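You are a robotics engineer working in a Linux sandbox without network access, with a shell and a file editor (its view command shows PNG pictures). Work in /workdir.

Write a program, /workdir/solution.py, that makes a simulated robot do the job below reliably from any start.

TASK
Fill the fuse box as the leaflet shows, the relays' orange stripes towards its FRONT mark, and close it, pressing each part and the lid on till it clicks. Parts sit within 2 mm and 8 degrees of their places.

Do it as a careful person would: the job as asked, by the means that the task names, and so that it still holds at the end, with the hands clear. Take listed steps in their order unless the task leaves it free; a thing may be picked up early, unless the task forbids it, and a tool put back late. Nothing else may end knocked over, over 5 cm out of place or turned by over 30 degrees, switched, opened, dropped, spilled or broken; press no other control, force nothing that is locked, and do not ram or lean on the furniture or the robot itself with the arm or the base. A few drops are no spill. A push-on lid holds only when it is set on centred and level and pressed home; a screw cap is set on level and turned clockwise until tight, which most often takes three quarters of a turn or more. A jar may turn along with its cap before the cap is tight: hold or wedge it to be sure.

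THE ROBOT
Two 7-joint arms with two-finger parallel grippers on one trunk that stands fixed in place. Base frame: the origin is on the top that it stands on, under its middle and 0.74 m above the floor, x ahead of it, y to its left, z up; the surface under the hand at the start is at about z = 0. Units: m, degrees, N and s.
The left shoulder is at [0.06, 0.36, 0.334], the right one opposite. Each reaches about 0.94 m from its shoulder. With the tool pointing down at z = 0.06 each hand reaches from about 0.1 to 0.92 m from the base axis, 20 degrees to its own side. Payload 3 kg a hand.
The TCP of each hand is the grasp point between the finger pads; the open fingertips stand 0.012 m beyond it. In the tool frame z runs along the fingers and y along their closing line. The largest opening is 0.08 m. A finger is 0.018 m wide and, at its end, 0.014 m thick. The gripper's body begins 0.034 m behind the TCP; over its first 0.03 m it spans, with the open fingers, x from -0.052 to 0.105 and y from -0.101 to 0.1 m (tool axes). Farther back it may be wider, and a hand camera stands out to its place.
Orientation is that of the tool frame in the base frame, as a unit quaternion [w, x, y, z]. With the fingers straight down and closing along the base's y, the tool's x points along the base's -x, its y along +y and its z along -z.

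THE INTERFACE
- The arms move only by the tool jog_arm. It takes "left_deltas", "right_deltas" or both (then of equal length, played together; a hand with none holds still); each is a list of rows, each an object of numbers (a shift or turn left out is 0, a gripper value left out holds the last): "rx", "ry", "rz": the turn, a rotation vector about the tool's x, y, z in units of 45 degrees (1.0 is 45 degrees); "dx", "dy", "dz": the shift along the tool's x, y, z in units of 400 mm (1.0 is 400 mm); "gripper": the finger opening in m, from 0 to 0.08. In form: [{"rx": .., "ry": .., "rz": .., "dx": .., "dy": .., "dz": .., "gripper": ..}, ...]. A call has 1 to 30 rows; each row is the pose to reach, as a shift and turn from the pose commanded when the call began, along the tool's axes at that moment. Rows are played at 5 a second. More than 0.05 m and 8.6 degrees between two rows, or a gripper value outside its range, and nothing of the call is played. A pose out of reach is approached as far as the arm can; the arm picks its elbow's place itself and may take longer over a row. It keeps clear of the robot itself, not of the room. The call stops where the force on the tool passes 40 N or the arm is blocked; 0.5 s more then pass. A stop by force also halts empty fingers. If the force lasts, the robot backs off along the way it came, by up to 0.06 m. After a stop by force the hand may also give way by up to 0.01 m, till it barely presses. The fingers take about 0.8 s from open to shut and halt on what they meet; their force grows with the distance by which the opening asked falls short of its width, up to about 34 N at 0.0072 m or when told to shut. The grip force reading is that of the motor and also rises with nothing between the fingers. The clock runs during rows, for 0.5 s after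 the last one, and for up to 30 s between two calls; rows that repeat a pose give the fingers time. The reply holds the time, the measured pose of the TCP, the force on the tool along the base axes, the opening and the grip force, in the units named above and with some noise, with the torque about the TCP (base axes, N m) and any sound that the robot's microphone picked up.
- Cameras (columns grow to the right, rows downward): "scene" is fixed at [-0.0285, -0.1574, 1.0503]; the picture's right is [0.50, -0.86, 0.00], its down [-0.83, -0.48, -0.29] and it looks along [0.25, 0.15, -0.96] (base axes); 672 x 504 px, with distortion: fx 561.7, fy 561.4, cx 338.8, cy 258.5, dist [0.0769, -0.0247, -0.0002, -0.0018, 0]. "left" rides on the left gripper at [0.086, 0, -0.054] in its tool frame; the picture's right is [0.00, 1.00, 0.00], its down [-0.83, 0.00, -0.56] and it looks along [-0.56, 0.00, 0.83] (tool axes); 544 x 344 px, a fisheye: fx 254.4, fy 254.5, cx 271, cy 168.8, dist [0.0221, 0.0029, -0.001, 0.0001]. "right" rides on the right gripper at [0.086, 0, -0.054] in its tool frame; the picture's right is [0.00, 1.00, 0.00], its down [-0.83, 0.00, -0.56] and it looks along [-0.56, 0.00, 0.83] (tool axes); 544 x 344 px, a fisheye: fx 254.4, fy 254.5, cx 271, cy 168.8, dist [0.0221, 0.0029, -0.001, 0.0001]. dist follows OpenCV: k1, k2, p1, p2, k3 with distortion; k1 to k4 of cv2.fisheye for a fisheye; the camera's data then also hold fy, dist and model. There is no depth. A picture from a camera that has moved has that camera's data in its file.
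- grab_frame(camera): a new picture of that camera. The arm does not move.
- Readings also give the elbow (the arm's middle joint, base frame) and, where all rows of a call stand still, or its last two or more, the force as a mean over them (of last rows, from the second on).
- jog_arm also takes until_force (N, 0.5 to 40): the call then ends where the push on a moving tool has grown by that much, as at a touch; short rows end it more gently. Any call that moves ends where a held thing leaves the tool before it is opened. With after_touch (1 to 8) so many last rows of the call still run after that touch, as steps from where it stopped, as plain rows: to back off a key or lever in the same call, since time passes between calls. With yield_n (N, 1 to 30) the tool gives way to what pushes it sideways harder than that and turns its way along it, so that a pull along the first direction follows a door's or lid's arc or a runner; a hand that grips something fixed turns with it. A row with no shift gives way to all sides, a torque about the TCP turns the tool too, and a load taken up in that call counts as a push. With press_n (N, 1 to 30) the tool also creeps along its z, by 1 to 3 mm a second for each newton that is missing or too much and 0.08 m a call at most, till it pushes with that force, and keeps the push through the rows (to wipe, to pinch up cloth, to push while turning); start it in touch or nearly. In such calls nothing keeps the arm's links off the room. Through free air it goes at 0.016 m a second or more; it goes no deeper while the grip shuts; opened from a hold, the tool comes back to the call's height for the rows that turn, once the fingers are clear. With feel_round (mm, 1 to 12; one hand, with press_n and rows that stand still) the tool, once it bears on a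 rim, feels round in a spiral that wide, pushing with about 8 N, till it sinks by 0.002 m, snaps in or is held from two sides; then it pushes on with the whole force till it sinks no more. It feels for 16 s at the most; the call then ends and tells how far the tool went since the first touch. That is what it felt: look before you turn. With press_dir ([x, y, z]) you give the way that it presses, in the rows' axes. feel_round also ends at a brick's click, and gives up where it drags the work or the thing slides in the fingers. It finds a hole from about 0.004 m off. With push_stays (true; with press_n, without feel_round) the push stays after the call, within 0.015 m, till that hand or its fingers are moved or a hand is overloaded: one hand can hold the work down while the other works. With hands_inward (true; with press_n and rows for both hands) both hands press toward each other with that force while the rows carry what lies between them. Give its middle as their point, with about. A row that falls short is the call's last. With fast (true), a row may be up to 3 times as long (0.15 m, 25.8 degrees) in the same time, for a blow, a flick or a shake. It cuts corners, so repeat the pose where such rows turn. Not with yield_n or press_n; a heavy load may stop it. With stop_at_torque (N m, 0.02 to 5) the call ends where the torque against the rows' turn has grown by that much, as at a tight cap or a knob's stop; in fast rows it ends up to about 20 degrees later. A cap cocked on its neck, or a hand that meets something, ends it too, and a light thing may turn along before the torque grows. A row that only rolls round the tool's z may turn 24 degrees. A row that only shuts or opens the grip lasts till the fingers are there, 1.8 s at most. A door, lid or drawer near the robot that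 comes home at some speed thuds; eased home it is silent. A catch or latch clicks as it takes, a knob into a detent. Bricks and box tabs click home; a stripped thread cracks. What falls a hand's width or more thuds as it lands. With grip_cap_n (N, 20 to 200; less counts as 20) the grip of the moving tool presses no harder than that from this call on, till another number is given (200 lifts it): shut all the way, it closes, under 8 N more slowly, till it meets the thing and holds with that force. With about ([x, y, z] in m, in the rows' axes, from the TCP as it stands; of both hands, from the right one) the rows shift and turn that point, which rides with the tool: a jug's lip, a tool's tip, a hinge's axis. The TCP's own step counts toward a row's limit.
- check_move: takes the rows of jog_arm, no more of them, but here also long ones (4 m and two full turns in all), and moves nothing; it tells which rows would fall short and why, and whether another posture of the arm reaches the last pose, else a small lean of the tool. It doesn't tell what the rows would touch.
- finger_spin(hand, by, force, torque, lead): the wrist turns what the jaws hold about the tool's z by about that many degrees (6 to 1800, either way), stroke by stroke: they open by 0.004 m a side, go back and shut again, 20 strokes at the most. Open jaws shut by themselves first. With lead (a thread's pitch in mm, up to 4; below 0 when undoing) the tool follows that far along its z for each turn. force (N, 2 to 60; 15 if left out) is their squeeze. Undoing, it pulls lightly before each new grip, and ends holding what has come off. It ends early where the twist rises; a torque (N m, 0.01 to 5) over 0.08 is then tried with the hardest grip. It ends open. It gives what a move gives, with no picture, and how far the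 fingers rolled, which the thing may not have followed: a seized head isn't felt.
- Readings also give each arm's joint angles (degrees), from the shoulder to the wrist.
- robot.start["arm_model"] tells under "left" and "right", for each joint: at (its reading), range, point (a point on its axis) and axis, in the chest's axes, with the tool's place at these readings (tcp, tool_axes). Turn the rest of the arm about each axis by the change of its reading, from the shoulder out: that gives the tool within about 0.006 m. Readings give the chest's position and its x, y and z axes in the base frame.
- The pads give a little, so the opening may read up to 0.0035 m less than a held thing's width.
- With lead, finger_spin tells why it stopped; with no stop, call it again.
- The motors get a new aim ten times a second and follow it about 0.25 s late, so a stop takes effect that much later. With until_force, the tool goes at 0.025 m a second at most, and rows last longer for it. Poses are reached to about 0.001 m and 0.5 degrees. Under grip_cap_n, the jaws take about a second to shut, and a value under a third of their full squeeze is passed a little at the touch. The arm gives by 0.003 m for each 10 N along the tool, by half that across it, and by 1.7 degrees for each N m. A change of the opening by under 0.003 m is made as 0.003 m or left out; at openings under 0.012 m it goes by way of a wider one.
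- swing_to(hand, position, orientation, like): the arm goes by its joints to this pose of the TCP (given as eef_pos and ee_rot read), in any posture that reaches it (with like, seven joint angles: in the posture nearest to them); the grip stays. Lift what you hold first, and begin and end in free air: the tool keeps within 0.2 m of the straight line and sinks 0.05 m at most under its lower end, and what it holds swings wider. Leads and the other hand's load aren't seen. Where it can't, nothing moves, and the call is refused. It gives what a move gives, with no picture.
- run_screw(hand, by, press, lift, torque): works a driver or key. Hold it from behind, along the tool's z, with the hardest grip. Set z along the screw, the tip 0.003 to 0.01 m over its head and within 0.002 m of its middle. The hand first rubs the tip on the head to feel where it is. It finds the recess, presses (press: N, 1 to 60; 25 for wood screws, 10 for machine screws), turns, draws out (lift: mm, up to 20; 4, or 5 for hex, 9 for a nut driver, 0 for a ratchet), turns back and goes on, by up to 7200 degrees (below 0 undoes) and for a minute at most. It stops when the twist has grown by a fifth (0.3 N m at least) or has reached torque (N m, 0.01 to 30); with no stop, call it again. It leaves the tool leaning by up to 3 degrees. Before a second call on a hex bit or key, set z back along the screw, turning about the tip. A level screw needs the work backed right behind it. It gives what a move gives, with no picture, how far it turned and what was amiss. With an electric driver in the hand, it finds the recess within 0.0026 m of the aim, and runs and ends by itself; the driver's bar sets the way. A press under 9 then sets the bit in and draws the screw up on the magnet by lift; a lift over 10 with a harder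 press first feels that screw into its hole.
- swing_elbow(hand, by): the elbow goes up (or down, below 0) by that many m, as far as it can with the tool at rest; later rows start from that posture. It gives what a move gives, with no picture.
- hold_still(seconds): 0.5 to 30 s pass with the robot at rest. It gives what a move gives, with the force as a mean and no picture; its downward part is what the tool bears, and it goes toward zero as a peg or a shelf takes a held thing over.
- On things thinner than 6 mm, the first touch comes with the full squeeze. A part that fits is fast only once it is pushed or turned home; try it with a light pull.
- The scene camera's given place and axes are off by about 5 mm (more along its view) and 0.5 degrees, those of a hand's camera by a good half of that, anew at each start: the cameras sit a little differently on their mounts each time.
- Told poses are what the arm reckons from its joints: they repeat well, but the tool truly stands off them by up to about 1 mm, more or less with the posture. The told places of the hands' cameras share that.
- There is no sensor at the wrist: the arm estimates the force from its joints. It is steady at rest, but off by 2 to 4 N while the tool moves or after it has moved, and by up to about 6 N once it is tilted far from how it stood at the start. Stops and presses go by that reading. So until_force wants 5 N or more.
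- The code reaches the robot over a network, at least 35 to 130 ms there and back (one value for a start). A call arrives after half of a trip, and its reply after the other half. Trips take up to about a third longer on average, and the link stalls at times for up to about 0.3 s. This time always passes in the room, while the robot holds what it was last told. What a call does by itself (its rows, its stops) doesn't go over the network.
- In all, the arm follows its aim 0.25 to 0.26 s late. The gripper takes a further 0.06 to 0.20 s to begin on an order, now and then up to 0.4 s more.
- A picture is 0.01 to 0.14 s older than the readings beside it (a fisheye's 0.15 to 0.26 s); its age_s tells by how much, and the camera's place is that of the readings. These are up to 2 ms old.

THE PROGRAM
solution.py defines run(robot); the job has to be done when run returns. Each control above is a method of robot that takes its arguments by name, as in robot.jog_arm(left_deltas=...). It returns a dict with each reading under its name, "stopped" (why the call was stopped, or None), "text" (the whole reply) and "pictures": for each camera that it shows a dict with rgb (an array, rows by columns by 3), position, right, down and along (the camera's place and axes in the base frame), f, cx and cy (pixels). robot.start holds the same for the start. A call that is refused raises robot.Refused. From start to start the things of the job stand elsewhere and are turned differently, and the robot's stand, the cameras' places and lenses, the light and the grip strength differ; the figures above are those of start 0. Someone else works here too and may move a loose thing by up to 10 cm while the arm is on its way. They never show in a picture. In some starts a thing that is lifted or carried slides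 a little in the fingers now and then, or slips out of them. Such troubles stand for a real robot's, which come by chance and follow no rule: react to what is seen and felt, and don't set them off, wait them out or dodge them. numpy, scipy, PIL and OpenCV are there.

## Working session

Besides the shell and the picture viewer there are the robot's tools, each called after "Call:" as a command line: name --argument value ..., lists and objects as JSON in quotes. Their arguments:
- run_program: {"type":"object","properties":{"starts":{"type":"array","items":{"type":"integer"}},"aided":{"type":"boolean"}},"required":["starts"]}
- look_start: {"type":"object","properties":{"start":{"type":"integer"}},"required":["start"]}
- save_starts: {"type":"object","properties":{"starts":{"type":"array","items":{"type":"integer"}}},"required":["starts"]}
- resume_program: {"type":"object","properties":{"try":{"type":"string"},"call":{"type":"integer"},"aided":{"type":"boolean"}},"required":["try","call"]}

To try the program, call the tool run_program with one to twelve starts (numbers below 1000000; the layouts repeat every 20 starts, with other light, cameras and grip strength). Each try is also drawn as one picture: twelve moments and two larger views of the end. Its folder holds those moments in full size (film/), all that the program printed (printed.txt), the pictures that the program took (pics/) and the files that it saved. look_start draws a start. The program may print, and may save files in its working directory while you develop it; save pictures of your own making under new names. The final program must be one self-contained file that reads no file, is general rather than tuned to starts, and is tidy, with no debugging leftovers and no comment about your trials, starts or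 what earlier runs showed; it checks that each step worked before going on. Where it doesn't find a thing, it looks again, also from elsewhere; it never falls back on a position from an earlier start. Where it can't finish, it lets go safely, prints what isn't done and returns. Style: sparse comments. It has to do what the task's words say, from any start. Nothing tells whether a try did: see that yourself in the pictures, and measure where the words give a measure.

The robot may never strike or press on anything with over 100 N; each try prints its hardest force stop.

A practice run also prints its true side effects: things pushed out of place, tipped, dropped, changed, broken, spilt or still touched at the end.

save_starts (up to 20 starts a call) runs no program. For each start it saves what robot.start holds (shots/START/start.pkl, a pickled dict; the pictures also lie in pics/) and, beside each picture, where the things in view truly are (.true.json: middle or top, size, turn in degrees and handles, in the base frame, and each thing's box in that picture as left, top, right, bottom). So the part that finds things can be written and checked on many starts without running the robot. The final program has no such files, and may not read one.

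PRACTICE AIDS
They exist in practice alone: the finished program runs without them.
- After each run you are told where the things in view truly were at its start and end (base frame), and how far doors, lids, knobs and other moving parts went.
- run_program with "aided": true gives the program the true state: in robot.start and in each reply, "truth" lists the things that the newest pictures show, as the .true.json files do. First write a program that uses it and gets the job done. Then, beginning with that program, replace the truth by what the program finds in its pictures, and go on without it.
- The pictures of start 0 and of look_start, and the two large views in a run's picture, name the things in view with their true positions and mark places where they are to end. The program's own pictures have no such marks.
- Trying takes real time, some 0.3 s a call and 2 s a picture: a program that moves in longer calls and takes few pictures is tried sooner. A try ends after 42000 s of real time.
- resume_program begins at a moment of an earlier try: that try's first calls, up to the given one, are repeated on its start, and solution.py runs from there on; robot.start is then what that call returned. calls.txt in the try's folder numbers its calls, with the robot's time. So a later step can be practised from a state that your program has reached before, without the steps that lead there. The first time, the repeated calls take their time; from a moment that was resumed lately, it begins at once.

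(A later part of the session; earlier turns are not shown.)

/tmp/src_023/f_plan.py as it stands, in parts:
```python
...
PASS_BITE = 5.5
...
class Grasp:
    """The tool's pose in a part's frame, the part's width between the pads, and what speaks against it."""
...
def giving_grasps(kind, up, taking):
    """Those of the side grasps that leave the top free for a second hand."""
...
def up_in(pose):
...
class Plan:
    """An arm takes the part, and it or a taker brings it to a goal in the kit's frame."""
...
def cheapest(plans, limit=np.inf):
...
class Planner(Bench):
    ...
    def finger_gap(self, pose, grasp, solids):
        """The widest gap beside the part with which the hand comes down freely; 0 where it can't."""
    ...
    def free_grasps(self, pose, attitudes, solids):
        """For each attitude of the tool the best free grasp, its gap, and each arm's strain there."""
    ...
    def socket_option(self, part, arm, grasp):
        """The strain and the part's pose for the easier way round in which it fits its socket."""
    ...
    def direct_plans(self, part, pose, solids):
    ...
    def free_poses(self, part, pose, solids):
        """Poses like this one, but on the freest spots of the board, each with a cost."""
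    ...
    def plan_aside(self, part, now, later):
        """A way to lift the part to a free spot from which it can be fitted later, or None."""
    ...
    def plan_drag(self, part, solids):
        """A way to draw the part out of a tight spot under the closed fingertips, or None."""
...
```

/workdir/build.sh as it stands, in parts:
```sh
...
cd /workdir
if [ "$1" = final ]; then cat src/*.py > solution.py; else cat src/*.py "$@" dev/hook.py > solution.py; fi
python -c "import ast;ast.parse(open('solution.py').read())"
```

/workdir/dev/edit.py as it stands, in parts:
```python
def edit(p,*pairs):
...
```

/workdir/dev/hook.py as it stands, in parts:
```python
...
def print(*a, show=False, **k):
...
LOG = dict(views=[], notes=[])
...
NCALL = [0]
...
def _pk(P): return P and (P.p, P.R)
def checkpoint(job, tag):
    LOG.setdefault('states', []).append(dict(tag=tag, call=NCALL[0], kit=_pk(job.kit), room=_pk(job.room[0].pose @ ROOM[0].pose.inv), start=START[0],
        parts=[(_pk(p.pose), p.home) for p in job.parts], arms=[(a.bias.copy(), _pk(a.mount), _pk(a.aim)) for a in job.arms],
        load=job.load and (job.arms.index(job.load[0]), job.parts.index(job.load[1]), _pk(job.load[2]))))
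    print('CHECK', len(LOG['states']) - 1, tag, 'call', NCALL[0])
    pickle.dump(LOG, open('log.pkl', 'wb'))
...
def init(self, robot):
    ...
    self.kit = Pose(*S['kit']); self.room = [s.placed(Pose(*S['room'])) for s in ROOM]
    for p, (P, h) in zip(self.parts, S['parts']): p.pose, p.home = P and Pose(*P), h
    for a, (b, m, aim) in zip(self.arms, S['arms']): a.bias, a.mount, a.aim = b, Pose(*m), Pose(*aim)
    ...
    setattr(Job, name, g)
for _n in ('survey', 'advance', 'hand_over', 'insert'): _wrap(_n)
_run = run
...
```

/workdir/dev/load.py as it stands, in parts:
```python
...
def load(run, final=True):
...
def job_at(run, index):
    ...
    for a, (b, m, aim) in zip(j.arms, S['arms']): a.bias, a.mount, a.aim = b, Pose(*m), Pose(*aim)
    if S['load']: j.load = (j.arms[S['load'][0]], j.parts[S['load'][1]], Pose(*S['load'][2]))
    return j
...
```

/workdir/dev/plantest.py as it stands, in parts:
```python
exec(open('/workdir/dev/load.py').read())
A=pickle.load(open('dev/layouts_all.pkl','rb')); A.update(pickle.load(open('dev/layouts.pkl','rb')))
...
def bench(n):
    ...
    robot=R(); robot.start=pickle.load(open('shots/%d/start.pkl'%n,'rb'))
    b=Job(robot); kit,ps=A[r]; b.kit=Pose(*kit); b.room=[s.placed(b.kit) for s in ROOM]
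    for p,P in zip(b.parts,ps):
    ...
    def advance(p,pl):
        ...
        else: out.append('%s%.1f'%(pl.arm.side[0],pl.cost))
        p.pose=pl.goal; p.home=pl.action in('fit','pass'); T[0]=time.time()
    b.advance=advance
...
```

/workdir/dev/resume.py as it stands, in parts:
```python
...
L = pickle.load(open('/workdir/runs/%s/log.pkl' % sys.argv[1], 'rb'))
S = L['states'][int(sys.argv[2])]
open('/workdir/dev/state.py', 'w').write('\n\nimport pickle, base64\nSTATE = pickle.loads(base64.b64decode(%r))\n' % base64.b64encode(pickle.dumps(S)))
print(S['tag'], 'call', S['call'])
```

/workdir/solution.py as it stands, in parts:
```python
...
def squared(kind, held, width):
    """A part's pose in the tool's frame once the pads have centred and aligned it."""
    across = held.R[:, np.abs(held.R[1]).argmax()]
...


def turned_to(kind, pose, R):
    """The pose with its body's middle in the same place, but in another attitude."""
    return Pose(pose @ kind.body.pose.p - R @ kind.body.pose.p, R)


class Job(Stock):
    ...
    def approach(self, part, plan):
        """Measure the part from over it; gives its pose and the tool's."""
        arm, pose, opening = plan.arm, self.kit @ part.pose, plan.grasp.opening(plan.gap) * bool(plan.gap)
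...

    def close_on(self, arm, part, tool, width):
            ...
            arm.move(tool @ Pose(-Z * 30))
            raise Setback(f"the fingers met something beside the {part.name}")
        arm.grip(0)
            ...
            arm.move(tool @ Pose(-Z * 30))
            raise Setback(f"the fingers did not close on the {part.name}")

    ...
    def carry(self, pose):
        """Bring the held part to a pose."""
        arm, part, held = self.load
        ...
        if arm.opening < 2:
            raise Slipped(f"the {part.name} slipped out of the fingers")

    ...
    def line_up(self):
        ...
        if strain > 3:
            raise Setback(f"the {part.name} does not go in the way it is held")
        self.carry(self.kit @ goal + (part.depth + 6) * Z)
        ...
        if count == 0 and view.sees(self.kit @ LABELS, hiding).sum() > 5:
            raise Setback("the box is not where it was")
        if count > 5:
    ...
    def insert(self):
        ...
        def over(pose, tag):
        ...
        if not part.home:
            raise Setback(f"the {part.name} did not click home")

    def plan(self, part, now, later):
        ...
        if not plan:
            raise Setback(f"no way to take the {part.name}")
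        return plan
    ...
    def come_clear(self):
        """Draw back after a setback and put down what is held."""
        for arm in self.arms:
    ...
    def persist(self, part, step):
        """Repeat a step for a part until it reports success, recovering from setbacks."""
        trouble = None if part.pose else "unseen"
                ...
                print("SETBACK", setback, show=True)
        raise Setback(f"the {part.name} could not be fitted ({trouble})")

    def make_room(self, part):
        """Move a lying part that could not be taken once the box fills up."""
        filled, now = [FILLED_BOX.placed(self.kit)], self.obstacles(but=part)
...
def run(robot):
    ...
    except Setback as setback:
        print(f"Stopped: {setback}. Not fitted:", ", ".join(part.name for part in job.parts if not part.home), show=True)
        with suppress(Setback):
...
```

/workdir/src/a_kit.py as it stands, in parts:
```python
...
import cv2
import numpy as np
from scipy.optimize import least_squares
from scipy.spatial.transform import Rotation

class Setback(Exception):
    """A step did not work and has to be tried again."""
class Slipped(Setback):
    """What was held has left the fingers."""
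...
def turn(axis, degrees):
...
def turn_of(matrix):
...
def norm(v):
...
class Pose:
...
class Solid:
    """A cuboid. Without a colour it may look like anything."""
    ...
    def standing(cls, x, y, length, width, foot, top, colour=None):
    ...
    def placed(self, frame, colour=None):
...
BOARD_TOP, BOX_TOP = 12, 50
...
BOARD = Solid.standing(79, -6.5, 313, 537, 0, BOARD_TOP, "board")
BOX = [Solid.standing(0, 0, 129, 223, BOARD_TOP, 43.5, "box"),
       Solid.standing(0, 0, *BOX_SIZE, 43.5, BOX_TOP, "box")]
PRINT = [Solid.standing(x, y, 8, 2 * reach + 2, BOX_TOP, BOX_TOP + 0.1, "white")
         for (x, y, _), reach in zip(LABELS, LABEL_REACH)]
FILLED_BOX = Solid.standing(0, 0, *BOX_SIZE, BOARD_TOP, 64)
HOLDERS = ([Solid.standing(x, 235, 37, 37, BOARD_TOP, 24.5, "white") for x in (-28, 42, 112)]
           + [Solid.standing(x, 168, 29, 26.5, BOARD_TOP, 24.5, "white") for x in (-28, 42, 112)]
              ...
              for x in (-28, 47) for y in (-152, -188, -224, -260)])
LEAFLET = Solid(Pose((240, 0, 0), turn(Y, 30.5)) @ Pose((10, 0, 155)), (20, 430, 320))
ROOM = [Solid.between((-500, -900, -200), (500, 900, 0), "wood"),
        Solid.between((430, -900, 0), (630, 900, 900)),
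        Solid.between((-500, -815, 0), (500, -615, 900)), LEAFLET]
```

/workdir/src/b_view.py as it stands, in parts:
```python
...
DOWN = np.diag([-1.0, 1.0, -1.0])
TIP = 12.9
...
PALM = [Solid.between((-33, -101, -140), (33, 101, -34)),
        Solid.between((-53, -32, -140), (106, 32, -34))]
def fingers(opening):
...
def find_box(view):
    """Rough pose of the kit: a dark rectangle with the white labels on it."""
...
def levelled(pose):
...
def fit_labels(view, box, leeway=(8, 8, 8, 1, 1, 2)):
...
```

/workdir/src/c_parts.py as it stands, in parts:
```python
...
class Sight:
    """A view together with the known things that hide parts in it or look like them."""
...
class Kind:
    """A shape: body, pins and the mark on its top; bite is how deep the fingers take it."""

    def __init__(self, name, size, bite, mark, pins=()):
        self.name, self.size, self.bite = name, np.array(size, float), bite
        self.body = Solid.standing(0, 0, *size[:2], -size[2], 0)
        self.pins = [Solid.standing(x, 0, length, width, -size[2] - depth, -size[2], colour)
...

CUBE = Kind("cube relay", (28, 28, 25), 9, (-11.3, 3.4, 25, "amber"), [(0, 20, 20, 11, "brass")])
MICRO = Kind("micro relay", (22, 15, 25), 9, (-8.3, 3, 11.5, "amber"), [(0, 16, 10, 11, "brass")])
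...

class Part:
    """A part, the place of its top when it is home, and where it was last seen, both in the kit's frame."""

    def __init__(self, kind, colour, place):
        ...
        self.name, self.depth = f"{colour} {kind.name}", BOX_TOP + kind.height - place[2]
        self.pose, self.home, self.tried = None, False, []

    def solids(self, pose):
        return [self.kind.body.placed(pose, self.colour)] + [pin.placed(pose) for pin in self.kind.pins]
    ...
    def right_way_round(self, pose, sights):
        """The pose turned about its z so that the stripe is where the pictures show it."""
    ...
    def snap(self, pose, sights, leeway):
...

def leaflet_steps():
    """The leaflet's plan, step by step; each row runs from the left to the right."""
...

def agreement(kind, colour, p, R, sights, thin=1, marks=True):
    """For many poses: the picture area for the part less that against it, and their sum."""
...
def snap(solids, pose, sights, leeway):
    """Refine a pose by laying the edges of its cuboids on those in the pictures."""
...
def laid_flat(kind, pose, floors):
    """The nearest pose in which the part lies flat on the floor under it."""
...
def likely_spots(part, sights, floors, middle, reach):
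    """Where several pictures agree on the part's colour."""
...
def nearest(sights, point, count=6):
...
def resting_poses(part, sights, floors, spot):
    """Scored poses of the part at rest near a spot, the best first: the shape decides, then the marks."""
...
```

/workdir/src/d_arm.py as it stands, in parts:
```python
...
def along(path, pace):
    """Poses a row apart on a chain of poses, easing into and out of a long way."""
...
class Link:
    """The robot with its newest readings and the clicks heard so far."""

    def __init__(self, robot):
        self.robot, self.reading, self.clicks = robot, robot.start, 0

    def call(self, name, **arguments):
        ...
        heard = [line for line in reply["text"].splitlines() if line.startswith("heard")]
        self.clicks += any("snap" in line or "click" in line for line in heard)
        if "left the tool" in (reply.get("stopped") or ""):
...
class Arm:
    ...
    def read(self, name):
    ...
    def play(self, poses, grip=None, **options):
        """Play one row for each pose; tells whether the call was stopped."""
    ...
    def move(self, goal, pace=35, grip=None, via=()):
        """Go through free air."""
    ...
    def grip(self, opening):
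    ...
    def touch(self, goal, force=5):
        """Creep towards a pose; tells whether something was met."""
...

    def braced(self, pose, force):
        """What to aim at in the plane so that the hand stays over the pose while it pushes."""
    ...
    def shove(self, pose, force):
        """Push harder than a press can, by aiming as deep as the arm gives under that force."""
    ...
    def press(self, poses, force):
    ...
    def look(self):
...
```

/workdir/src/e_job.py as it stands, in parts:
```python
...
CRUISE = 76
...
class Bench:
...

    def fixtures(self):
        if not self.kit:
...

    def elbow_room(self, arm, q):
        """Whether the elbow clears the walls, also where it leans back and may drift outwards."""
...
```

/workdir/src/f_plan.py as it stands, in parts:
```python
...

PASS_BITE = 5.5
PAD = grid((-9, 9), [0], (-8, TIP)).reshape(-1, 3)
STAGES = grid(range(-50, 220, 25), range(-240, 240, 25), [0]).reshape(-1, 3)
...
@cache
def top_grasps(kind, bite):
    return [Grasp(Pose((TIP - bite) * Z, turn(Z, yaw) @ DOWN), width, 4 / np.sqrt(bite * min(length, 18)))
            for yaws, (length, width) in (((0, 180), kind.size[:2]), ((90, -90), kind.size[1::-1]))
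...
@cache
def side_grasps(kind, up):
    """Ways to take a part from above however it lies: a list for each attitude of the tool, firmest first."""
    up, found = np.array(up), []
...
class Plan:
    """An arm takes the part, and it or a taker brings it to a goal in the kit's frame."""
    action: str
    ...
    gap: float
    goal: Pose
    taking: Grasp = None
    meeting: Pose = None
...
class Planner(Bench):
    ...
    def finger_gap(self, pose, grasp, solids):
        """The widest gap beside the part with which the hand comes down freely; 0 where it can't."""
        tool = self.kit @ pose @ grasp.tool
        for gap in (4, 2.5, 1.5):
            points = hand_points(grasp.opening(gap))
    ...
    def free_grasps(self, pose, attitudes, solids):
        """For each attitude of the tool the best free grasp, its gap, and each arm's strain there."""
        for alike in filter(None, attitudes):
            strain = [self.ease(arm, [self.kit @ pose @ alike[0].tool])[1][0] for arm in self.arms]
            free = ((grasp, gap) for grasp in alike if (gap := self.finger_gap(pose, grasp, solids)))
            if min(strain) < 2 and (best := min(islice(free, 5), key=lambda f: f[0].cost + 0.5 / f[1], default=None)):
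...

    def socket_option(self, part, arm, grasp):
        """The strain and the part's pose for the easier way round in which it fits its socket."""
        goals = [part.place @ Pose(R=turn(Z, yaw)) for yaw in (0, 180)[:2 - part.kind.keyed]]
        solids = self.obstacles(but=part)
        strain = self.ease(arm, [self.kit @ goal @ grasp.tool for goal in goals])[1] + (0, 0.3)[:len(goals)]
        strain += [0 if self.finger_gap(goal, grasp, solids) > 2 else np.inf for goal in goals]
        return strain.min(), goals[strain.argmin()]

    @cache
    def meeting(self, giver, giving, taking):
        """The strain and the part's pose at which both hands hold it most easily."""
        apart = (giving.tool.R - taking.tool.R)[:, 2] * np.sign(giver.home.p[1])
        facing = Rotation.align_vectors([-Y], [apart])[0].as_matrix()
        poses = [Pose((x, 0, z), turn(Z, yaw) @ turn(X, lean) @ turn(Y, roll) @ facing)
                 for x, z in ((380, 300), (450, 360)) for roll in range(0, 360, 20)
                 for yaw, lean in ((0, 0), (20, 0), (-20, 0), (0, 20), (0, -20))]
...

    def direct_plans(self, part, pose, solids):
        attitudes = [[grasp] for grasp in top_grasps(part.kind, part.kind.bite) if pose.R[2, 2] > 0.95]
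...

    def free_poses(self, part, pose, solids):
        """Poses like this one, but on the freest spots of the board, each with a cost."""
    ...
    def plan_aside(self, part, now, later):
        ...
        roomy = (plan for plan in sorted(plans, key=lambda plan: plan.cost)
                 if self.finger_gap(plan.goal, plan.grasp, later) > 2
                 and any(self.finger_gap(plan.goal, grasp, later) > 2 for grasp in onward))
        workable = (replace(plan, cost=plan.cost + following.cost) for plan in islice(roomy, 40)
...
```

```bash
cd /workdir && cp -r src /tmp/src_mid && python - <<'EOF'
exec(open('dev/edit.py').read())
edit('src/a_kit.py',
 (('HOLDERS = (', 'LEAFLET ='), ''))
edit('src/c_parts.py',
 ('''    """A shape: body, pins and the mark on its top; bite is how deep the fingers take it."""

    def __init__(self, name, size, bite, mark, pins=()):
        self.name, self.size, self.bite = name, np.array(size, float), bite
''', '''    """A shape: body, pins and the mark on its top.

    The fingers take it bite deep. Less than entry above its place, it is inside its socket.
    """

    def __init__(self, name, size, bite, entry, mark, pins=()):
        self.name, self.size, self.bite, self.entry = name, np.array(size, float), bite, entry
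'''),
 (('CUBE = Kind', 'class Part:'), '''CUBE = Kind("cube relay", (28, 28, 25), 9, 10.3, (-11.3, 3.4, 25, "amber"), [(0, 20, 20, 11, "brass")])
MICRO = Kind("micro relay", (22, 15, 25), 9, 10.3, (-8.3, 3, 11.5, "amber"), [(0, 16, 10, 11, "brass")])
CARTRIDGE = Kind("cartridge fuse", (12, 14, 22), 8, 7.8, (0, 7.5, 11.5, "label"))
BLADE = Kind("blade fuse", (19, 5, 12), 6, 6, (0, 6, 4, None), [(x, 5.2, 0.8, 7, "neutral") for x in (-4.6, 4.6)])
# The lid's handle is its body; the clear shell says nothing in a picture.
LID = Kind("lid", (14, 56, 15), 10.5, 2.5, (0, 1, 1, None), [(0, 129, 223, 25, "white")])
LID.skins = LID.skins[:1]

# The holders on the board: the kind that each takes, its outside, and the height of its floor.
HOLDERS = [(kind, Solid.standing(*spot, length, width, BOARD_TOP, top, "white"), floor)
           for kind, length, width, top, floor, spots in (
               (CUBE, 37, 37, 24.5, 13, product((-28, 42, 112), [235])),
               (MICRO, 29, 26.5, 24.5, 13, product((-28, 42, 112), [168])),
               (CARTRIDGE, 22.5, 24.5, 17, 12, ((127, -160), (127, -205), (127, -250), (177, -182), (177, -228))),
               (BLADE, 28, 14, 20.3, 13.5, product((-28, 47), (-152, -188, -224, -260))))
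           for spot in spots]


'''),
 ('''    """A part, the place of its top when it is home, and where it was last seen, both in the kit's frame."""''',
  '''    """A part, its place in the box's frame, and where it was last seen in the kit's frame."""'''),
 ('''        self.pose, self.home, self.tried = None, False, []
''', '''        self.pose, self.home, self.tried = None, False, []
        self.places = [self.place @ Pose(R=turn(Z, yaw)) for yaw in (0, 180)[:2 - kind.keyed]]
'''),
)
edit('src/d_arm.py',
 ('''    """The robot with its newest readings and the clicks heard so far."""''', '''    """The robot with its newest readings, and whether a click has been heard."""'''),
 ('self.robot, self.reading, self.clicks = robot, robot.start, 0', 'self.robot, self.reading, self.clicked = robot, robot.start, False'),
 ('self.clicks += any(', 'self.clicked |= any('),
 ('''    def braced(self''', '''    def over(self, pose):
        return (self.pose.p - pose.p)[2]

    def braced(self'''),
)
edit('src/e_job.py',
 (('    def fixtures(self):', '    def elbow_room'), '''    def where(self, part):
        return self.box @ part.place if part.home else self.kit @ part.pose

    def obstacles(self, but=None, gone=()):
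        if not self.kit:
            return ROBOT
        solids = [BOARD.placed(self.kit)] + [holder.placed(self.kit) for _, holder, _ in HOLDERS]
        solids += [s.placed(self.box) for s in BOX] + self.room + ROBOT
        parts = [part for part in self.parts if part.pose and part not in (but, *gone)]
        return sum([part.solids(self.where(part)) for part in parts], solids)

'''))
edit('src/f_plan.py',
 ('PASS_BITE = 5.5\n', 'PASS_BITE, LEANS = 5.5, (0, 15, 30)\n'),
 (('@cache\ndef top_grasps', '@cache\ndef side_grasps'), '''@cache
def top_grasps(kind, bite, lean=0):
    """Ways to take a part by its top, with the tool upright or leaning away from its camera."""
    tool = Pose((lean / 4.6 - 9, 0, bite + lean / 30), turn(Y, lean)) @ Pose((9, 0, -TIP))
    return [Grasp(Pose(R=turn(Z, yaw) @ DOWN) @ tool, width, 4 / np.sqrt(bite * min(length, 18)) + lean / 50)
            for yaws, (length, width) in (((0, 180), kind.size[:2]), ((90, -90), kind.size[1::-1]))
            for yaw in yaws if width < 40]


'''),
 ('''    """An arm takes the part, and it or a taker brings it to a goal in the kit's frame."""''',
  '''    """An arm takes the part to its socket, to the other hand, or to a goal in the kit's frame."""'''),
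 ('''    goal: Pose
''', '''    goal: Pose = None
'''),
 ('        tool = self.kit @ pose @ grasp.tool\n        for gap', '        tool = pose @ grasp.tool\n        for gap'),
 ('''        for alike in filter(None, attitudes):
            strain = [self.ease(arm, [self.kit @ pose @ alike[0].tool])[1][0] for arm in self.arms]
''', '''        pose = self.kit @ pose
        for alike in filter(None, attitudes):
            strain = [self.ease(arm, [pose @ alike[0].tool])[1][0] for arm in self.arms]
'''),
 (('    def socket_option', '    @cache\n    def meeting'), '''    def socket_option(self, part, arm, grasp):
        """The strain and the part's place for the easier way round in which it fits its socket."""
        goals, solids = [self.box @ place for place in part.places], self.obstacles(but=part)
        strain = self.ease(arm, [goal @ grasp.tool for goal in goals])[1] + (0, 0.3)[:len(goals)]
        strain += [0 if self.finger_gap(goal, grasp, solids) > 2 else np.inf for goal in goals]
        return strain.min(), part.places[strain.argmin()]

    def fitting_grasp(self, part, arm, tool):
        """Of the top grasps that close the same way as this tool, the best for the socket, with its strain."""
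        grasps = [max(top_grasps(part.kind, part.kind.bite, lean), key=lambda grasp: grasp.tool.R[:, 1] @ tool.R[:, 1])
                  for lean in LEANS]
        strain = [self.socket_option(part, arm, grasp)[0] + 2 * grasp.cost for grasp in grasps]
        return min(strain), grasps[np.argmin(strain)]

'''),
 (('    def direct_plans', '    def free_poses'), '''    def direct_plans(self, part, pose, solids, leans):
        attitudes = [[grasp] for lean in leans for grasp in top_grasps(part.kind, part.kind.bite, lean)]
        for arm, grasp, gap, cost in self.free_grasps(pose, attitudes * int(pose.R[2, 2] > 0.95), solids):
            cost += self.socket_option(part, arm, grasp)[0] + part.tried.count((arm, grasp)) / 2
            yield Plan("fit", cost, arm, grasp, gap)

    def pass_plans(self, part, pose, solids):
        for taking in top_grasps(part.kind, PASS_BITE):
            onward = cache(lambda arm: self.fitting_grasp(part, self.other(arm), taking.tool)[0])
            attitudes = giving_grasps(part.kind, up_in(pose), taking)
            for arm, grasp, gap, cost in self.free_grasps(pose, attitudes, solids):
                if onward(arm) < 3.5:
                    strain, meeting = self.meeting(arm, grasp, taking)
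                    cost += strain + onward(arm) + part.tried.count((arm, grasp)) / 2
                    yield Plan("pass", cost, arm, grasp, gap, taking=taking, meeting=meeting)

    def plan_fitting(self, part, pose, solids):
        """The best way from this pose into the socket, or None."""
        return (cheapest(self.direct_plans(part, pose, solids, LEANS[:1]), 3)
                or cheapest(self.direct_plans(part, pose, solids, LEANS), 5)
                or cheapest(self.pass_plans(part, pose, solids), 7.5))

'''),
 ('''                 if self.finger_gap(plan.goal, plan.grasp, later) > 2
                 and any(self.finger_gap(plan.goal, grasp, later) > 2 for grasp in onward))''',
  '''                 if self.finger_gap(self.kit @ plan.goal, plan.grasp, later) > 2
                 and any(self.finger_gap(self.kit @ plan.goal, grasp, later) > 2 for grasp in onward))'''),
)
EOF
cat > src/g_find.py <<'EOF'


# ---------------------------------------------------------------- taking stock

ZONES = ((10, -215), (150, -205), (42, 200))
LID_REST = Pose((155, 0, 52))


class Stock(Planner):
    """Keeps track of where each part lies."""

    def __init__(self, robot):
        super().__init__(robot)
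        self.parts = leaflet_plan()
        self.lid = self.parts[-1]

    def floors(self, part):
        floors = [BOARD] + [Solid.standing(*holder.pose.p[:2], 10, 10, 0, floor) for _, holder, floor in HOLDERS]
        shell = self.lid.solids(self.where(self.lid))[1:] if self.lid.pose and part is not self.lid else []
        return [s.placed(self.kit) for s in floors] + [s.placed(self.box) for s in BOX] + shell

    def sights(self, views, part, more=()):
        things = self.obstacles(but=part) + [s.placed(self.box) for s in PRINT] + list(more)
        return [Sight(view, things) for view in views]

    def views_from(self, poses):
        """Pictures from those of the poses that an arm can take."""
        views, takers = [], self.easiest(poses)
        for arm in sorted(self.arms, key=lambda arm: -arm.pose.gap(arm.home)[0]):
            for pose in [pose for pose, taker in zip(poses, takers) if taker is arm]:
                with suppress(Setback):
                    views.append(self.look_from(arm, pose))
        return views

    def views_around(self, spots, height=120):
        return self.views_from([self.upright(x, y, height, yaw) for x, y in spots for yaw in (-90, 0, 90, 180)])

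    def check_box(self):
        """Look at the box from above and follow it; where it has gone far, so has the board."""
        for yaw in (0, 90, -90, 180):
            for view in self.views_from([self.upright(20, 0, 180, yaw)]):
                for guess in (self.box, find_box(view)):
                    box, count = fit_labels(view, guess, leeway=(8, 8, 1, 0.1, 0.1, 2))
                    print("box", count, box.p - self.box.p, box.p - self.kit.p)
                    if count > 6:
                        self.box = levelled(box)
                        if self.box.gap(self.kit)[0] > 8:
                            self.kit = self.box
                        return

    def survey(self):
        """Find the parts that stand in the holders, then those that lie about."""
        self.lid.pose = LID_REST
        views = self.views_around(ZONES)
        sights, guesses = self.sights(views, None), []
        for kind, holder, floor in HOLDERS:
            pose = Pose((*holder.pose.p[:2], floor + kind.height))
            near = nearest(sights, self.kit @ pose.p)
            guesses += [(part.quality(self.kit @ pose, near), part, pose) for part in self.parts if part.kind is kind]
        for quality, part, pose in sorted(guesses, key=lambda guess: -guess[0]):
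            if quality > -0.3 and not part.pose and all(other.pose is not pose for other in self.parts):
                part.pose = pose
        for part in self.parts:
            if not part.pose:
                self.find(part, views, (40, 0), (210, 380))

    def find(self, part, views, middle, reach):
        """Search the pictures for the part within a reach of a point of the kit's plan."""
        sights, floors, found = self.sights(views, part), self.floors(part), []
        for spot in likely_spots(part, sights, floors, self.kit @ (*middle, 0), reach):
            if near := nearest(sights, spot + 8 * Z):
                score, pose = resting_poses(part, near, floors, spot)[0]
                if part.quality(pose, near) > 0.25:
                    found.append((score, part.snap(pose, near, (1, 1, 1, 2, 2, 2))))
        part.pose = self.at_rest(part, max(found, key=lambda f: f[0])[1]) if found else None
        print("find", part.name, len(views), [round(f[0]) for f in found], part.pose and (part.pose.p, part.pose.R[:, 2], part.pose.R[:, 0]))
        return bool(found)

    def at_rest(self, part, pose):
        """A measured pose in the kit's frame; what lies nearly flat lies quite flat."""
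        flat = laid_flat(part.kind, pose, self.floors(part))
        off, skew = pose.gap(flat)
        return self.kit.inv @ (flat if off < 2.5 and skew < 6 else pose)

    def search(self, part):
        """Look for a part round where it was last, then all over the table."""
        if part.pose:
            last = (part.pose @ part.kind.body.pose.p)[:2]
            views = self.views_around([last])
            with suppress(Setback):
                pose = self.measure(part, self.kit @ part.pose, self.sights(views, part), least=0.45)
                part.pose = self.at_rest(part, pose)
                return
            if self.find(part, views, last, (70, 70)):
                return
        wide = self.views_around([(60, -190), (60, 190), (20, 0)], 230)
        for spot in likely_spots(part, self.sights(wide, part), self.floors(part), self.kit @ (40, 0, 0), (300, 480)):
            spot = (self.kit.inv @ spot)[:2]
            if self.find(part, self.views_around([spot]), spot, (50, 50)):
                return
        raise Setback(f"the {part.name} is nowhere to be seen")

    def measure(self, part, pose, sights, flat=False, least=0.2):
        """The part's exact pose from close pictures, given one that is nearly right; flat, it keeps its height."""
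        middle, free = part.kind.body.pose.p, np.where(flat, (1, 1, 0.02, 0.02, 0.02, 1), 1)
        rough = part.fit(pose, sights, ROOM[:1], free * (1.5, 1.5, 0.7, 1, 1, 3), 2)[1]
        near = rough if pose.gap(rough)[1] > 6 else pose + (rough @ middle - pose @ middle)
        fine = part.snap(near, sights, (free.reshape(2, 3) @ pose.R ** 2).ravel() * (1, 1, 1, 2, 2, 2))
        quality = part.quality(fine, sights)
        print("measure", part.name, "flat" * int(flat), "q%.2f" % quality, "rough", (rough.p - pose.p).round(1), turn_of(rough.R @ pose.R.T).round(1), "fine", (fine.p - pose.p).round(1), turn_of(fine.R @ pose.R.T).round(1))
        off, skew = pose.gap(fine)
        if quality < least or off > 4.5 or skew > 12:
            raise Setback(f"the {part.name} is not where it was seen")
        return fine
EOF
python - <<'EOF'
exec(open('/workdir/dev/edit.py').read())
edit('src/c_parts.py',
 (('def leaflet_steps', 'def agreement'), '''def leaflet_plan():
    """The parts in the leaflet's order; each row runs from the left to the right."""
    rows = ((CUBE, "black grey black", 41.5, (86.2, 42.2, -1.8), 63),
            (MICRO, "blue white blue", 41.5, (-37.8, -65.8, -93.8), 63),
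            (CARTRIDGE, "green pink yellow blue red", 0.4, (86.4, 43.2, 0, -43.2, -86.4), 63),
            (BLADE, "red blue orange yellow red green brown blue", -37.5, np.arange(94.5, -95, -27), 58),
            (LID, "black", 0, [0], 83.5))
    return [Part(kind, colour, (x, y, top))
            for kind, colours, x, ys, top in rows for colour, y in zip(colours.split(), ys)]


'''))
EOF
cat > src/h_job.py <<'EOF'


# ---------------------------------------------------------------- handling the parts

# Where a part is offered to its socket, along and across the pads.
OFFERS = ((0, 0), (1.6, 0), (-1.6, 0), (0, 1.2), (0, -1.2), (3.2, 0), (-3.2, 0))


def squared(kind, held, width):
    """A part's pose in the tool's frame once the pads have centred and aligned it."""
    across = held.R[:, np.abs(held.R[1]).argmax()]
    R = Rotation.align_vectors([Y * np.sign(across[1])], [across])[0].as_matrix() @ held.R
    middle = -Z * (kind.height if width == kind.height else kind.size[2]) / 2
    return Pose((held @ middle) * (1, 0, 1) - R @ middle, R)


def turned_to(kind, pose, R):
    """The pose with its body's middle in the same place, but in another attitude."""
    return Pose(pose @ kind.body.pose.p - R @ kind.body.pose.p, R)


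def fingertips_on(point, R):
    """The tool's pose with its closed fingertips on a point: flat, or by their lower edge where it leans."""
    edge = -9 * np.sign(R[2, 0]) * (abs(R[2, 0]) > 0.1)
    return Pose(point - R @ (edge, 0, TIP), R)


class Job(Stock):
    def __init__(self, robot):
        super().__init__(robot)
        self.load = None

    def hold(self, arm, part, pose, width):
        self.load, part.pose = (arm, part, squared(part.kind, arm.pose.inv @ pose, width)), None
        print("held", self.load[2].p, turn_of(self.load[2].R @ DOWN))

    def sight_in(self, arm, tool, opening):
        """Come to stand over a grasp, looking at it from above and from the side."""
        back = max(45, CRUISE - 4 + TIP - tool.p[2])
        looks = [tool @ Pose((shift, 0, -back)) for shift in (-55, -35, 25, 0)]
        self.travel(arm, looks[np.argmax(self.strain(arm, looks, opening) < 3)], grip=opening)
        views = [arm.look()]
        arm.move(tool @ Pose(-Z * back))
        arm.move(tool @ Pose(-Z * 32))
        return views + [arm.look()]

    def approach(self, part, plan):
        """Measure the part from over it; gives its pose and the tool's."""
        arm, pose, opening = plan.arm, self.where(part), plan.grasp.opening(plan.gap) * bool(plan.gap)
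        self.take_turn(arm)
        sights = self.sights(self.sight_in(arm, pose @ plan.grasp.tool, opening), part)
        fine = self.measure(part, pose, sights, flat=np.abs(pose.R[2]).max() > 1 - 1e-7)
        pose = turned_to(part.kind, fine, turn(Z, turn_of(fine.R @ pose.R.T)[2]) @ pose.R)
        tool = pose @ plan.grasp.tool
        if pose.R[2, 2] > 0.95:
            pose = part.right_way_round(pose, sights)
        part.pose = self.kit.inv @ pose
        return pose, tool

    def close_on(self, arm, part, tool, width):
        arm.move(tool @ Pose(-Z * 16))
        if arm.touch(tool, 6) and arm.pose.gap(tool)[0] > 2:
            arm.move(tool @ Pose(-Z * 30))
            raise Setback(f"the fingers met something beside the {part.name}")
        self.squeeze(arm, part, width)

    def squeeze(self, arm, part, width):
        arm.grip(0)
        if not -3.6 < arm.opening - width < 1.2:
            arm.grip(width + 8)
            raise Setback(f"the fingers did not close on the {part.name}")

    def pick(self, part, plan):
        pose, tool = self.approach(part, plan)
        self.close_on(plan.arm, part, tool, plan.grasp.width)
        self.hold(plan.arm, part, pose, plan.grasp.width)
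        plan.arm.move(plan.arm.aim + 18 * Z, 6)

    def carry(self, pose):
        """Bring the held part to a pose."""
        arm, part, held = self.load
        self.travel(arm, pose @ held.inv, part.solids(held))
        if arm.opening < 2:
            raise Slipped(f"the {part.name} slipped out of the fingers")

    def let_go(self, pose, rises=(4, 11, 18, 18)):
        arm, part, _ = self.load
        eased, opening = Pose(arm.pose.p, arm.aim.R), max(arm.opening + 7, 13)
        arm.play([eased + rise * Z for rise in (0, 0, 0, *rises)], [None] * 2 + [opening] * (1 + len(rises)))
        self.load, part.pose = None, self.kit.inv @ pose

    def lower(self, pose):
        arm, _, held = self.load
        self.carry(pose + 12 * Z)
        arm.touch(pose @ held.inv + -5 * Z)

    def set_down(self, pose):
        self.lower(pose)
        self.let_go(pose)

    def parking(self, attitude, tools):
        """A free place on the board for the held part where its hand easily takes these poses on it."""
        arm, part, _ = self.load
        poses, costs = zip(*self.free_poses(part, attitude, self.obstacles()))
        poses = [self.kit @ pose for pose in poses]
        costs += sum(self.strain(arm, [pose @ tool + 10 * Z for pose in poses], 40) for tool in tools)
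        return poses[np.argmin(costs + np.array([(pose @ tools[0]).gap(arm.pose)[1] / 600 for pose in poses]))]

    def regrip(self):
        """Stand the held part on the board and take it anew, upright and at a known depth."""
        arm, part, held = self.load
        grasp = self.fitting_grasp(part, arm, held.inv)[1]
        pose = self.parking(Pose(), [held.inv, grasp.tool])
        self.lower(pose)
        print("regrip touch %.1f" % arm.over(pose @ held.inv))
        self.let_go(pose, rises=[0])
        arm.move(pose @ grasp.tool, 3)
        self.squeeze(arm, part, grasp.width)
        self.hold(arm, part, pose, grasp.width)
        pose = self.measure(part, pose, self.sights([arm.look()], part), flat=True, least=0)
        self.hold(arm, part, pose, grasp.width)
        arm.move(arm.aim + 18 * Z, 6)

    def drag(self, part, plan):
        arm, shift = plan.arm, self.kit.R @ (plan.goal.p - part.pose.p)
        _, tool = self.approach(part, plan)
        arm.move(tool + 6 * Z)
        arm.touch(tool + -3 * Z)
        arm.press([tool] * 3 + along([tool, tool + shift], 2), 7)
        arm.move(arm.aim + 20 * Z)
        part.pose = plan.goal
        self.search(part)

    def hand_over(self, plan):
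        giver, part, held = self.load
        taker, opening = self.other(giver), plan.taking.opening(4)
        tool = plan.meeting @ plan.grasp.tool
        self.travel(giver, tool @ Pose(-100 * Z), part.solids(held))
        self.travel(taker, plan.meeting @ plan.taking.tool @ Pose(-140 * Z), grip=opening)
        giver.move(tool)
        pose, views = giver.pose @ held, []
        for offset in ((-55, 0, -50), (0, 0, -32)):
            taker.move(pose @ plan.taking.tool @ Pose(offset))
            views.append(taker.look())
        hand = [solid.placed(giver.pose, "grey") for solid in fingers(giver.opening) + PALM]
        sights = self.sights(views, part, hand)
        fine = self.measure(part, pose, sights)
        pose = fine if pose.gap(fine)[1] > 4 else turned_to(part.kind, fine, pose.R)
        self.close_on(taker, part, pose @ plan.taking.tool, plan.taking.width)
        self.hold(taker, part, part.right_way_round(pose, sights), plan.taking.width)
        giver.grip(plan.grasp.opening(3))
        giver.move(giver.aim @ Pose(-15 * Z), 8)
        giver.move(giver.aim @ Pose(-110 * Z))
        self.take_turn(taker)

    def line_up(self):
        """Bring the held part over its socket and find the box anew from there; gives the part's goal."""
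        arm, part, held = self.load
        strain, place = self.socket_option(part, arm, Grasp(held.inv, arm.opening + 1))
        if strain > 4:
            raise Setback(f"the {part.name} does not go in the way it is held")
        self.carry(self.box @ place + (part.depth + 8) * Z)
        view = arm.look()
        hiding = self.obstacles() + part.solids(view.tool @ held)[:1 if part.kind is LID else None]
        box, count = self.lettering.fit(view, self.box, hiding)
        print("insert", part.name, arm.side, "labels", count, box.p - self.box.p, box.p - self.kit.p, turn_of(box.R @ self.kit.R.T))
        if count < 4:
            raise Setback("the box is not where it was")
        self.box = levelled(box)
        return self.box @ place

    def offer(self, goal):
        """Lower the held part with a light push, also a little aside; gives the tool's goal where it goes in."""
        arm, part, held = self.load
        home, heights = goal @ held.inv, []
        across = home.R[:, 1] * (1, 1, 0)
        for along_pads, across_pads in OFFERS:
            spot = home + along_pads * np.cross(Z, across) + across_pads * across
            arm.move(spot + (part.depth + 3 + 3 * bool(heights)) * Z)
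            arm.press([spot] * int(part.depth / 2.5 + 4), 7)
            heights.append(arm.over(spot))
            print("offer", (along_pads, across_pads), "%.1f" % heights[-1])
            if heights[-1] < max(part.kind.entry, heights[0] - 1.8):
                return spot
        arm.move(home + (part.depth + 8) * Z)

    def insert(self):
        """Set the held part into its socket, let go of it, and press it home."""
        arm, part, _ = self.load
        home = self.offer(goal := self.line_up())
        if not home and part.kind is not LID:
            self.regrip()
            home = self.offer(goal := self.line_up())
        if not home:
            raise Setback(f"the {part.name} does not find its socket")
        stuck = max(arm.over(home) - 1, 2)
        arm.press([home] * 6, 20)
        print("pressed %.1f" % arm.over(home), self.link.clicked)
        if arm.over(home) > stuck:
            arm.wiggle(home, 14, 1.6)
            arm.press([home] * 4, 21)
        self.let_go(goal + max(arm.over(home), 0) * Z)
        self.press_home(arm, part, goal, arm.aim.R)

    def press_home(self, arm, part, goal, R):
        """Press on the part with the closed fingertips till it clicks."""
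        top, log = fingertips_on(goal.p, R), []
        arm.grip(0)
        arm.move(top + arm.over(top) * Z)
        arm.press([top] * int(arm.over(top) / 2.5 + 2), 8)
        log.append("f%.1f" % arm.over(top))
        if arm.over(top) < part.kind.entry + 0.3:
            arm.press([top] * 6, 28)
            for radius in (0, 1.2, 2):
                log.append("t%.1f%s" % (arm.over(top), "*" * self.link.clicked))
                if self.link.clicked and arm.over(top) < 1.2:
                    break
                if radius:
                    arm.wiggle(top, 20, radius)
                arm.shove(top, 35)
        part.pose = self.kit.inv @ goal + arm.over(top) * Z
        part.home = self.link.clicked and arm.over(top) < 1.2
        print("RESULT", part.name, arm.side, *log, "e%.1f" % arm.over(top), "HOME" if part.home else "FAILED")
        self.link.clicked &= not part.home
        arm.move(arm.aim + 22 * Z)
        if not part.home:
            raise Setback(f"the {part.name} did not click home")

    def press_again(self, part):
        """Where the part already stands in its socket, press it home; tells whether it did stand there."""
        for goal in [self.box @ place for place in part.places]:
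            off = self.where(part).p - goal.p
            if norm(off[:2]) < 2 and off[2] < part.kind.entry - 0.5 and goal.gap(self.where(part))[1] < 7:
                tops = [fingertips_on(goal.p + 18 * Z, goal.R @ grasp.tool.R)
                        for lean in LEANS for grasp in top_grasps(part.kind, part.kind.bite, lean)]
                strain = np.array([self.strain(arm, tops, 0) for arm in self.arms]) + np.linspace(0, 1, len(tops))
                arm, top = self.arms[strain.min(1).argmin()], tops[strain.min(0).argmin()]
                self.take_turn(arm)
                self.travel(arm, top, grip=0)
                self.press_home(arm, part, goal, top.R)
        return part.home

    def plan(self, part, now, later):
        plan = self.plan_aside(part, now, later) or self.plan_drag(part, now)
        if not plan:
            raise Setback(f"no way to take the {part.name}")
        return plan

    def advance(self, part, plan):
        print("PLAN", part.name, plan.action, plan.arm.side, "%.1f" % plan.cost)
        part.tried.append((plan.arm, plan.grasp))
        if plan.action == "drag":
            return self.drag(part, plan)
        self.pick(part, plan)
        if plan.action == "aside":
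            return self.set_down(self.kit @ plan.goal)
        if plan.action == "pass":
            self.hand_over(plan)
            self.regrip()
        self.insert()

    def come_clear(self):
        """Draw back after a setback and put down what is held."""
        for arm in self.arms:
            arm.aim = arm.pose
            if arm.pose.gap(arm.home)[0] > 10:
                with suppress(Setback):
                    arm.move(arm.aim @ Pose(-30 * Z), 8)
        if self.load:
            arm, _, held = self.load
            self.take_turn(arm)
            self.set_down(self.parking(self.kit.inv @ arm.pose @ held, [held.inv]))

    def persist(self, part, step):
        """Repeat a step for a part until it reports success, recovering from setbacks."""
        trouble = None if part.pose else "unseen"
        for _ in range(10):
            try:
                if trouble:
                    self.come_clear()
                    self.check_box()
                    self.search(part)
                    trouble = None
                if step(part):
                    return
            except Setback as setback:
                trouble = setback
                if self.load and (isinstance(setback, Slipped) or self.load[0].opening < 2):
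                    arm, _, held = self.load
                    self.load, part.pose = None, self.kit.inv @ arm.pose @ held
                print("SETBACK", setback, show=True)
        raise Setback(f"the {part.name} could not be fitted ({trouble})")

    def make_room(self, part):
        """Move a lying part that could not be taken once the box fills up."""
        filled, now = [FILLED_BOX.placed(self.box)], self.obstacles(but=part)
        later = self.obstacles(but=part, gone=self.parts[:self.parts.index(part)]) + filled
        if part.pose.R[2, 2] > 0.95 or self.plan_fitting(part, part.pose, later) or self.plan_aside(part, later, later):
            return True
        self.advance(part, self.plan(part, now, now + filled))

    def fit(self, part):
        if not part.home and not self.press_again(part):
            solids = self.obstacles(but=part)
            self.advance(part, self.plan_fitting(part, part.pose, solids) or self.plan(part, solids, solids))
        return part.home

    def withdraw(self):
        for arm in sorted(self.arms, key=lambda arm: arm.pose.p[2]):
            self.travel(arm, arm.home)


def run(robot):
    job = Job(robot)
    try:
        job.register()
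        job.survey()
        for part in job.parts:
            job.persist(part, job.make_room)
        for part in job.parts:
            job.persist(part, job.fit)
    except Setback as setback:
        print(f"Stopped: {setback}. Not fitted:", ", ".join(part.name for part in job.parts if not part.home), show=True)
        with suppress(Setback):
            job.come_clear()
    with suppress(Setback):
        job.withdraw()
EOF
python - <<'EOF'
exec(open('/workdir/dev/edit.py').read())
edit('dev/hook.py',
 ("call=NCALL[0], kit=_pk(job.kit),", "call=NCALL[0], kit=_pk(job.kit), box=_pk(job.box), clicked=job.link.clicked,"),
 ("    print('CHECK'", "    LOG['looks'] = job.lettering.looks\n    print('CHECK'"),
 ("    for p, (P, h) in zip(self.parts, S['parts'])", "    self.box = Pose(*S['box']); self.lettering.looks = S['looks'].astype(np.float32); self.link.clicked = S['clicked']\n    for p, (P, h) in zip(self.parts, S['parts'])"),
 ("('survey', 'advance', 'hand_over', 'insert')", "('survey', 'advance', 'hand_over', 'regrip', 'insert', 'search')"),
)
edit('dev/resume.py', ("open('/workdir/dev/state.py'", "import numpy as np\nS['looks'] = (L['looks'] / (np.abs(L['looks']).max((1, 2), keepdims=True) + 1e-12)).astype(np.float16)\nopen('/workdir/dev/state.py'"))
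edit('dev/load.py', ("    if S['load']: j.load", "    if 'looks' in L: j.lettering.looks = L['looks']\n    if S['load']: j.load"))
edit('dev/plantest.py', ("b.kit=Pose(*kit);", "b.kit=b.box=Pose(*kit);"), ("p.pose=pl.goal;", "p.pose=pl.goal or p.place;"))
EOF
: > dev/state.py; ./build.sh && time python dev/plantest.py 2 0
```

```text
2 red blade fu drag 0.0 l op12/0 gc0.00 yaw-149 tilt0 tip17.0 [16.  0.  0.] 22s
2 black cube r aside 1.8 r op36/28 gc0.33 yaw-179 tilt0 tip26.5 [200. 235.  36.] 37s
2 pink cartrid pass 2.1 l op22/14 gc0.56 yaw-93 tilt0 tip19.0 w12 5s
2 red blade fu fit 2.6 l op13/5 gc0.98 yaw0 tilt30 tip25.5 1s
2 blue blade f fit 2.5 r op27/19 gc0.73 yaw-89 tilt0 tip26.5 0s
2 orange blade fit 3.2 r op27/19 gc1.33 yaw90 tilt30 tip25.5 1s
2 red blade fu aside 5.8 l op24/19 gc0.84 yaw133 tilt0 tip12.8 [200. 235.  14.] 14s
2 red blade fu pass 3.6 l op27/19 gc1.27 yaw-166 tilt0 tip12.8 w5 1s
2 r0.9 r0.9 r0.9 r0.9 r0.9 r1.0 r1.0 r1.0 l1.0 l1.0 l1.4 l1.0 l1.0 l1.0 r0.8
0 blue blade f drag 0.0 l op12/0 gc0.00 yaw0 tilt0 tip17.0 [14. -8.  0.] 58s
0 green cartri aside 3.1 l op22/14 gc0.50 yaw-71 tilt0 tip19.0 [175. 160.  18.] 44s
0 green cartri pass 1.9 l op22/14 gc0.43 yaw-131 tilt0 tip15.5 w12 2s
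0 red cartridg pass 2.2 r op22/14 gc0.56 yaw-153 tilt0 tip19.0 w12 3s
0 blue blade f aside 5.3 l op27/19 gc0.72 yaw-46 tilt0 tip12.8 [200. 160.  14.] 6s
0 blue blade f pass 3.6 r op27/19 gc1.27 yaw-16 tilt0 tip12.8 w5 1s
0 r0.9 r0.9 r0.9 r0.9 r1.0 l1.0 l1.0 l1.0 l1.0 l1.5 l1.2 l1.1 l1.0 l1.0 l1.0 l1.0 r0.8
real	3m38.052s
user	3m37.189s
sys	0m0.146s
```

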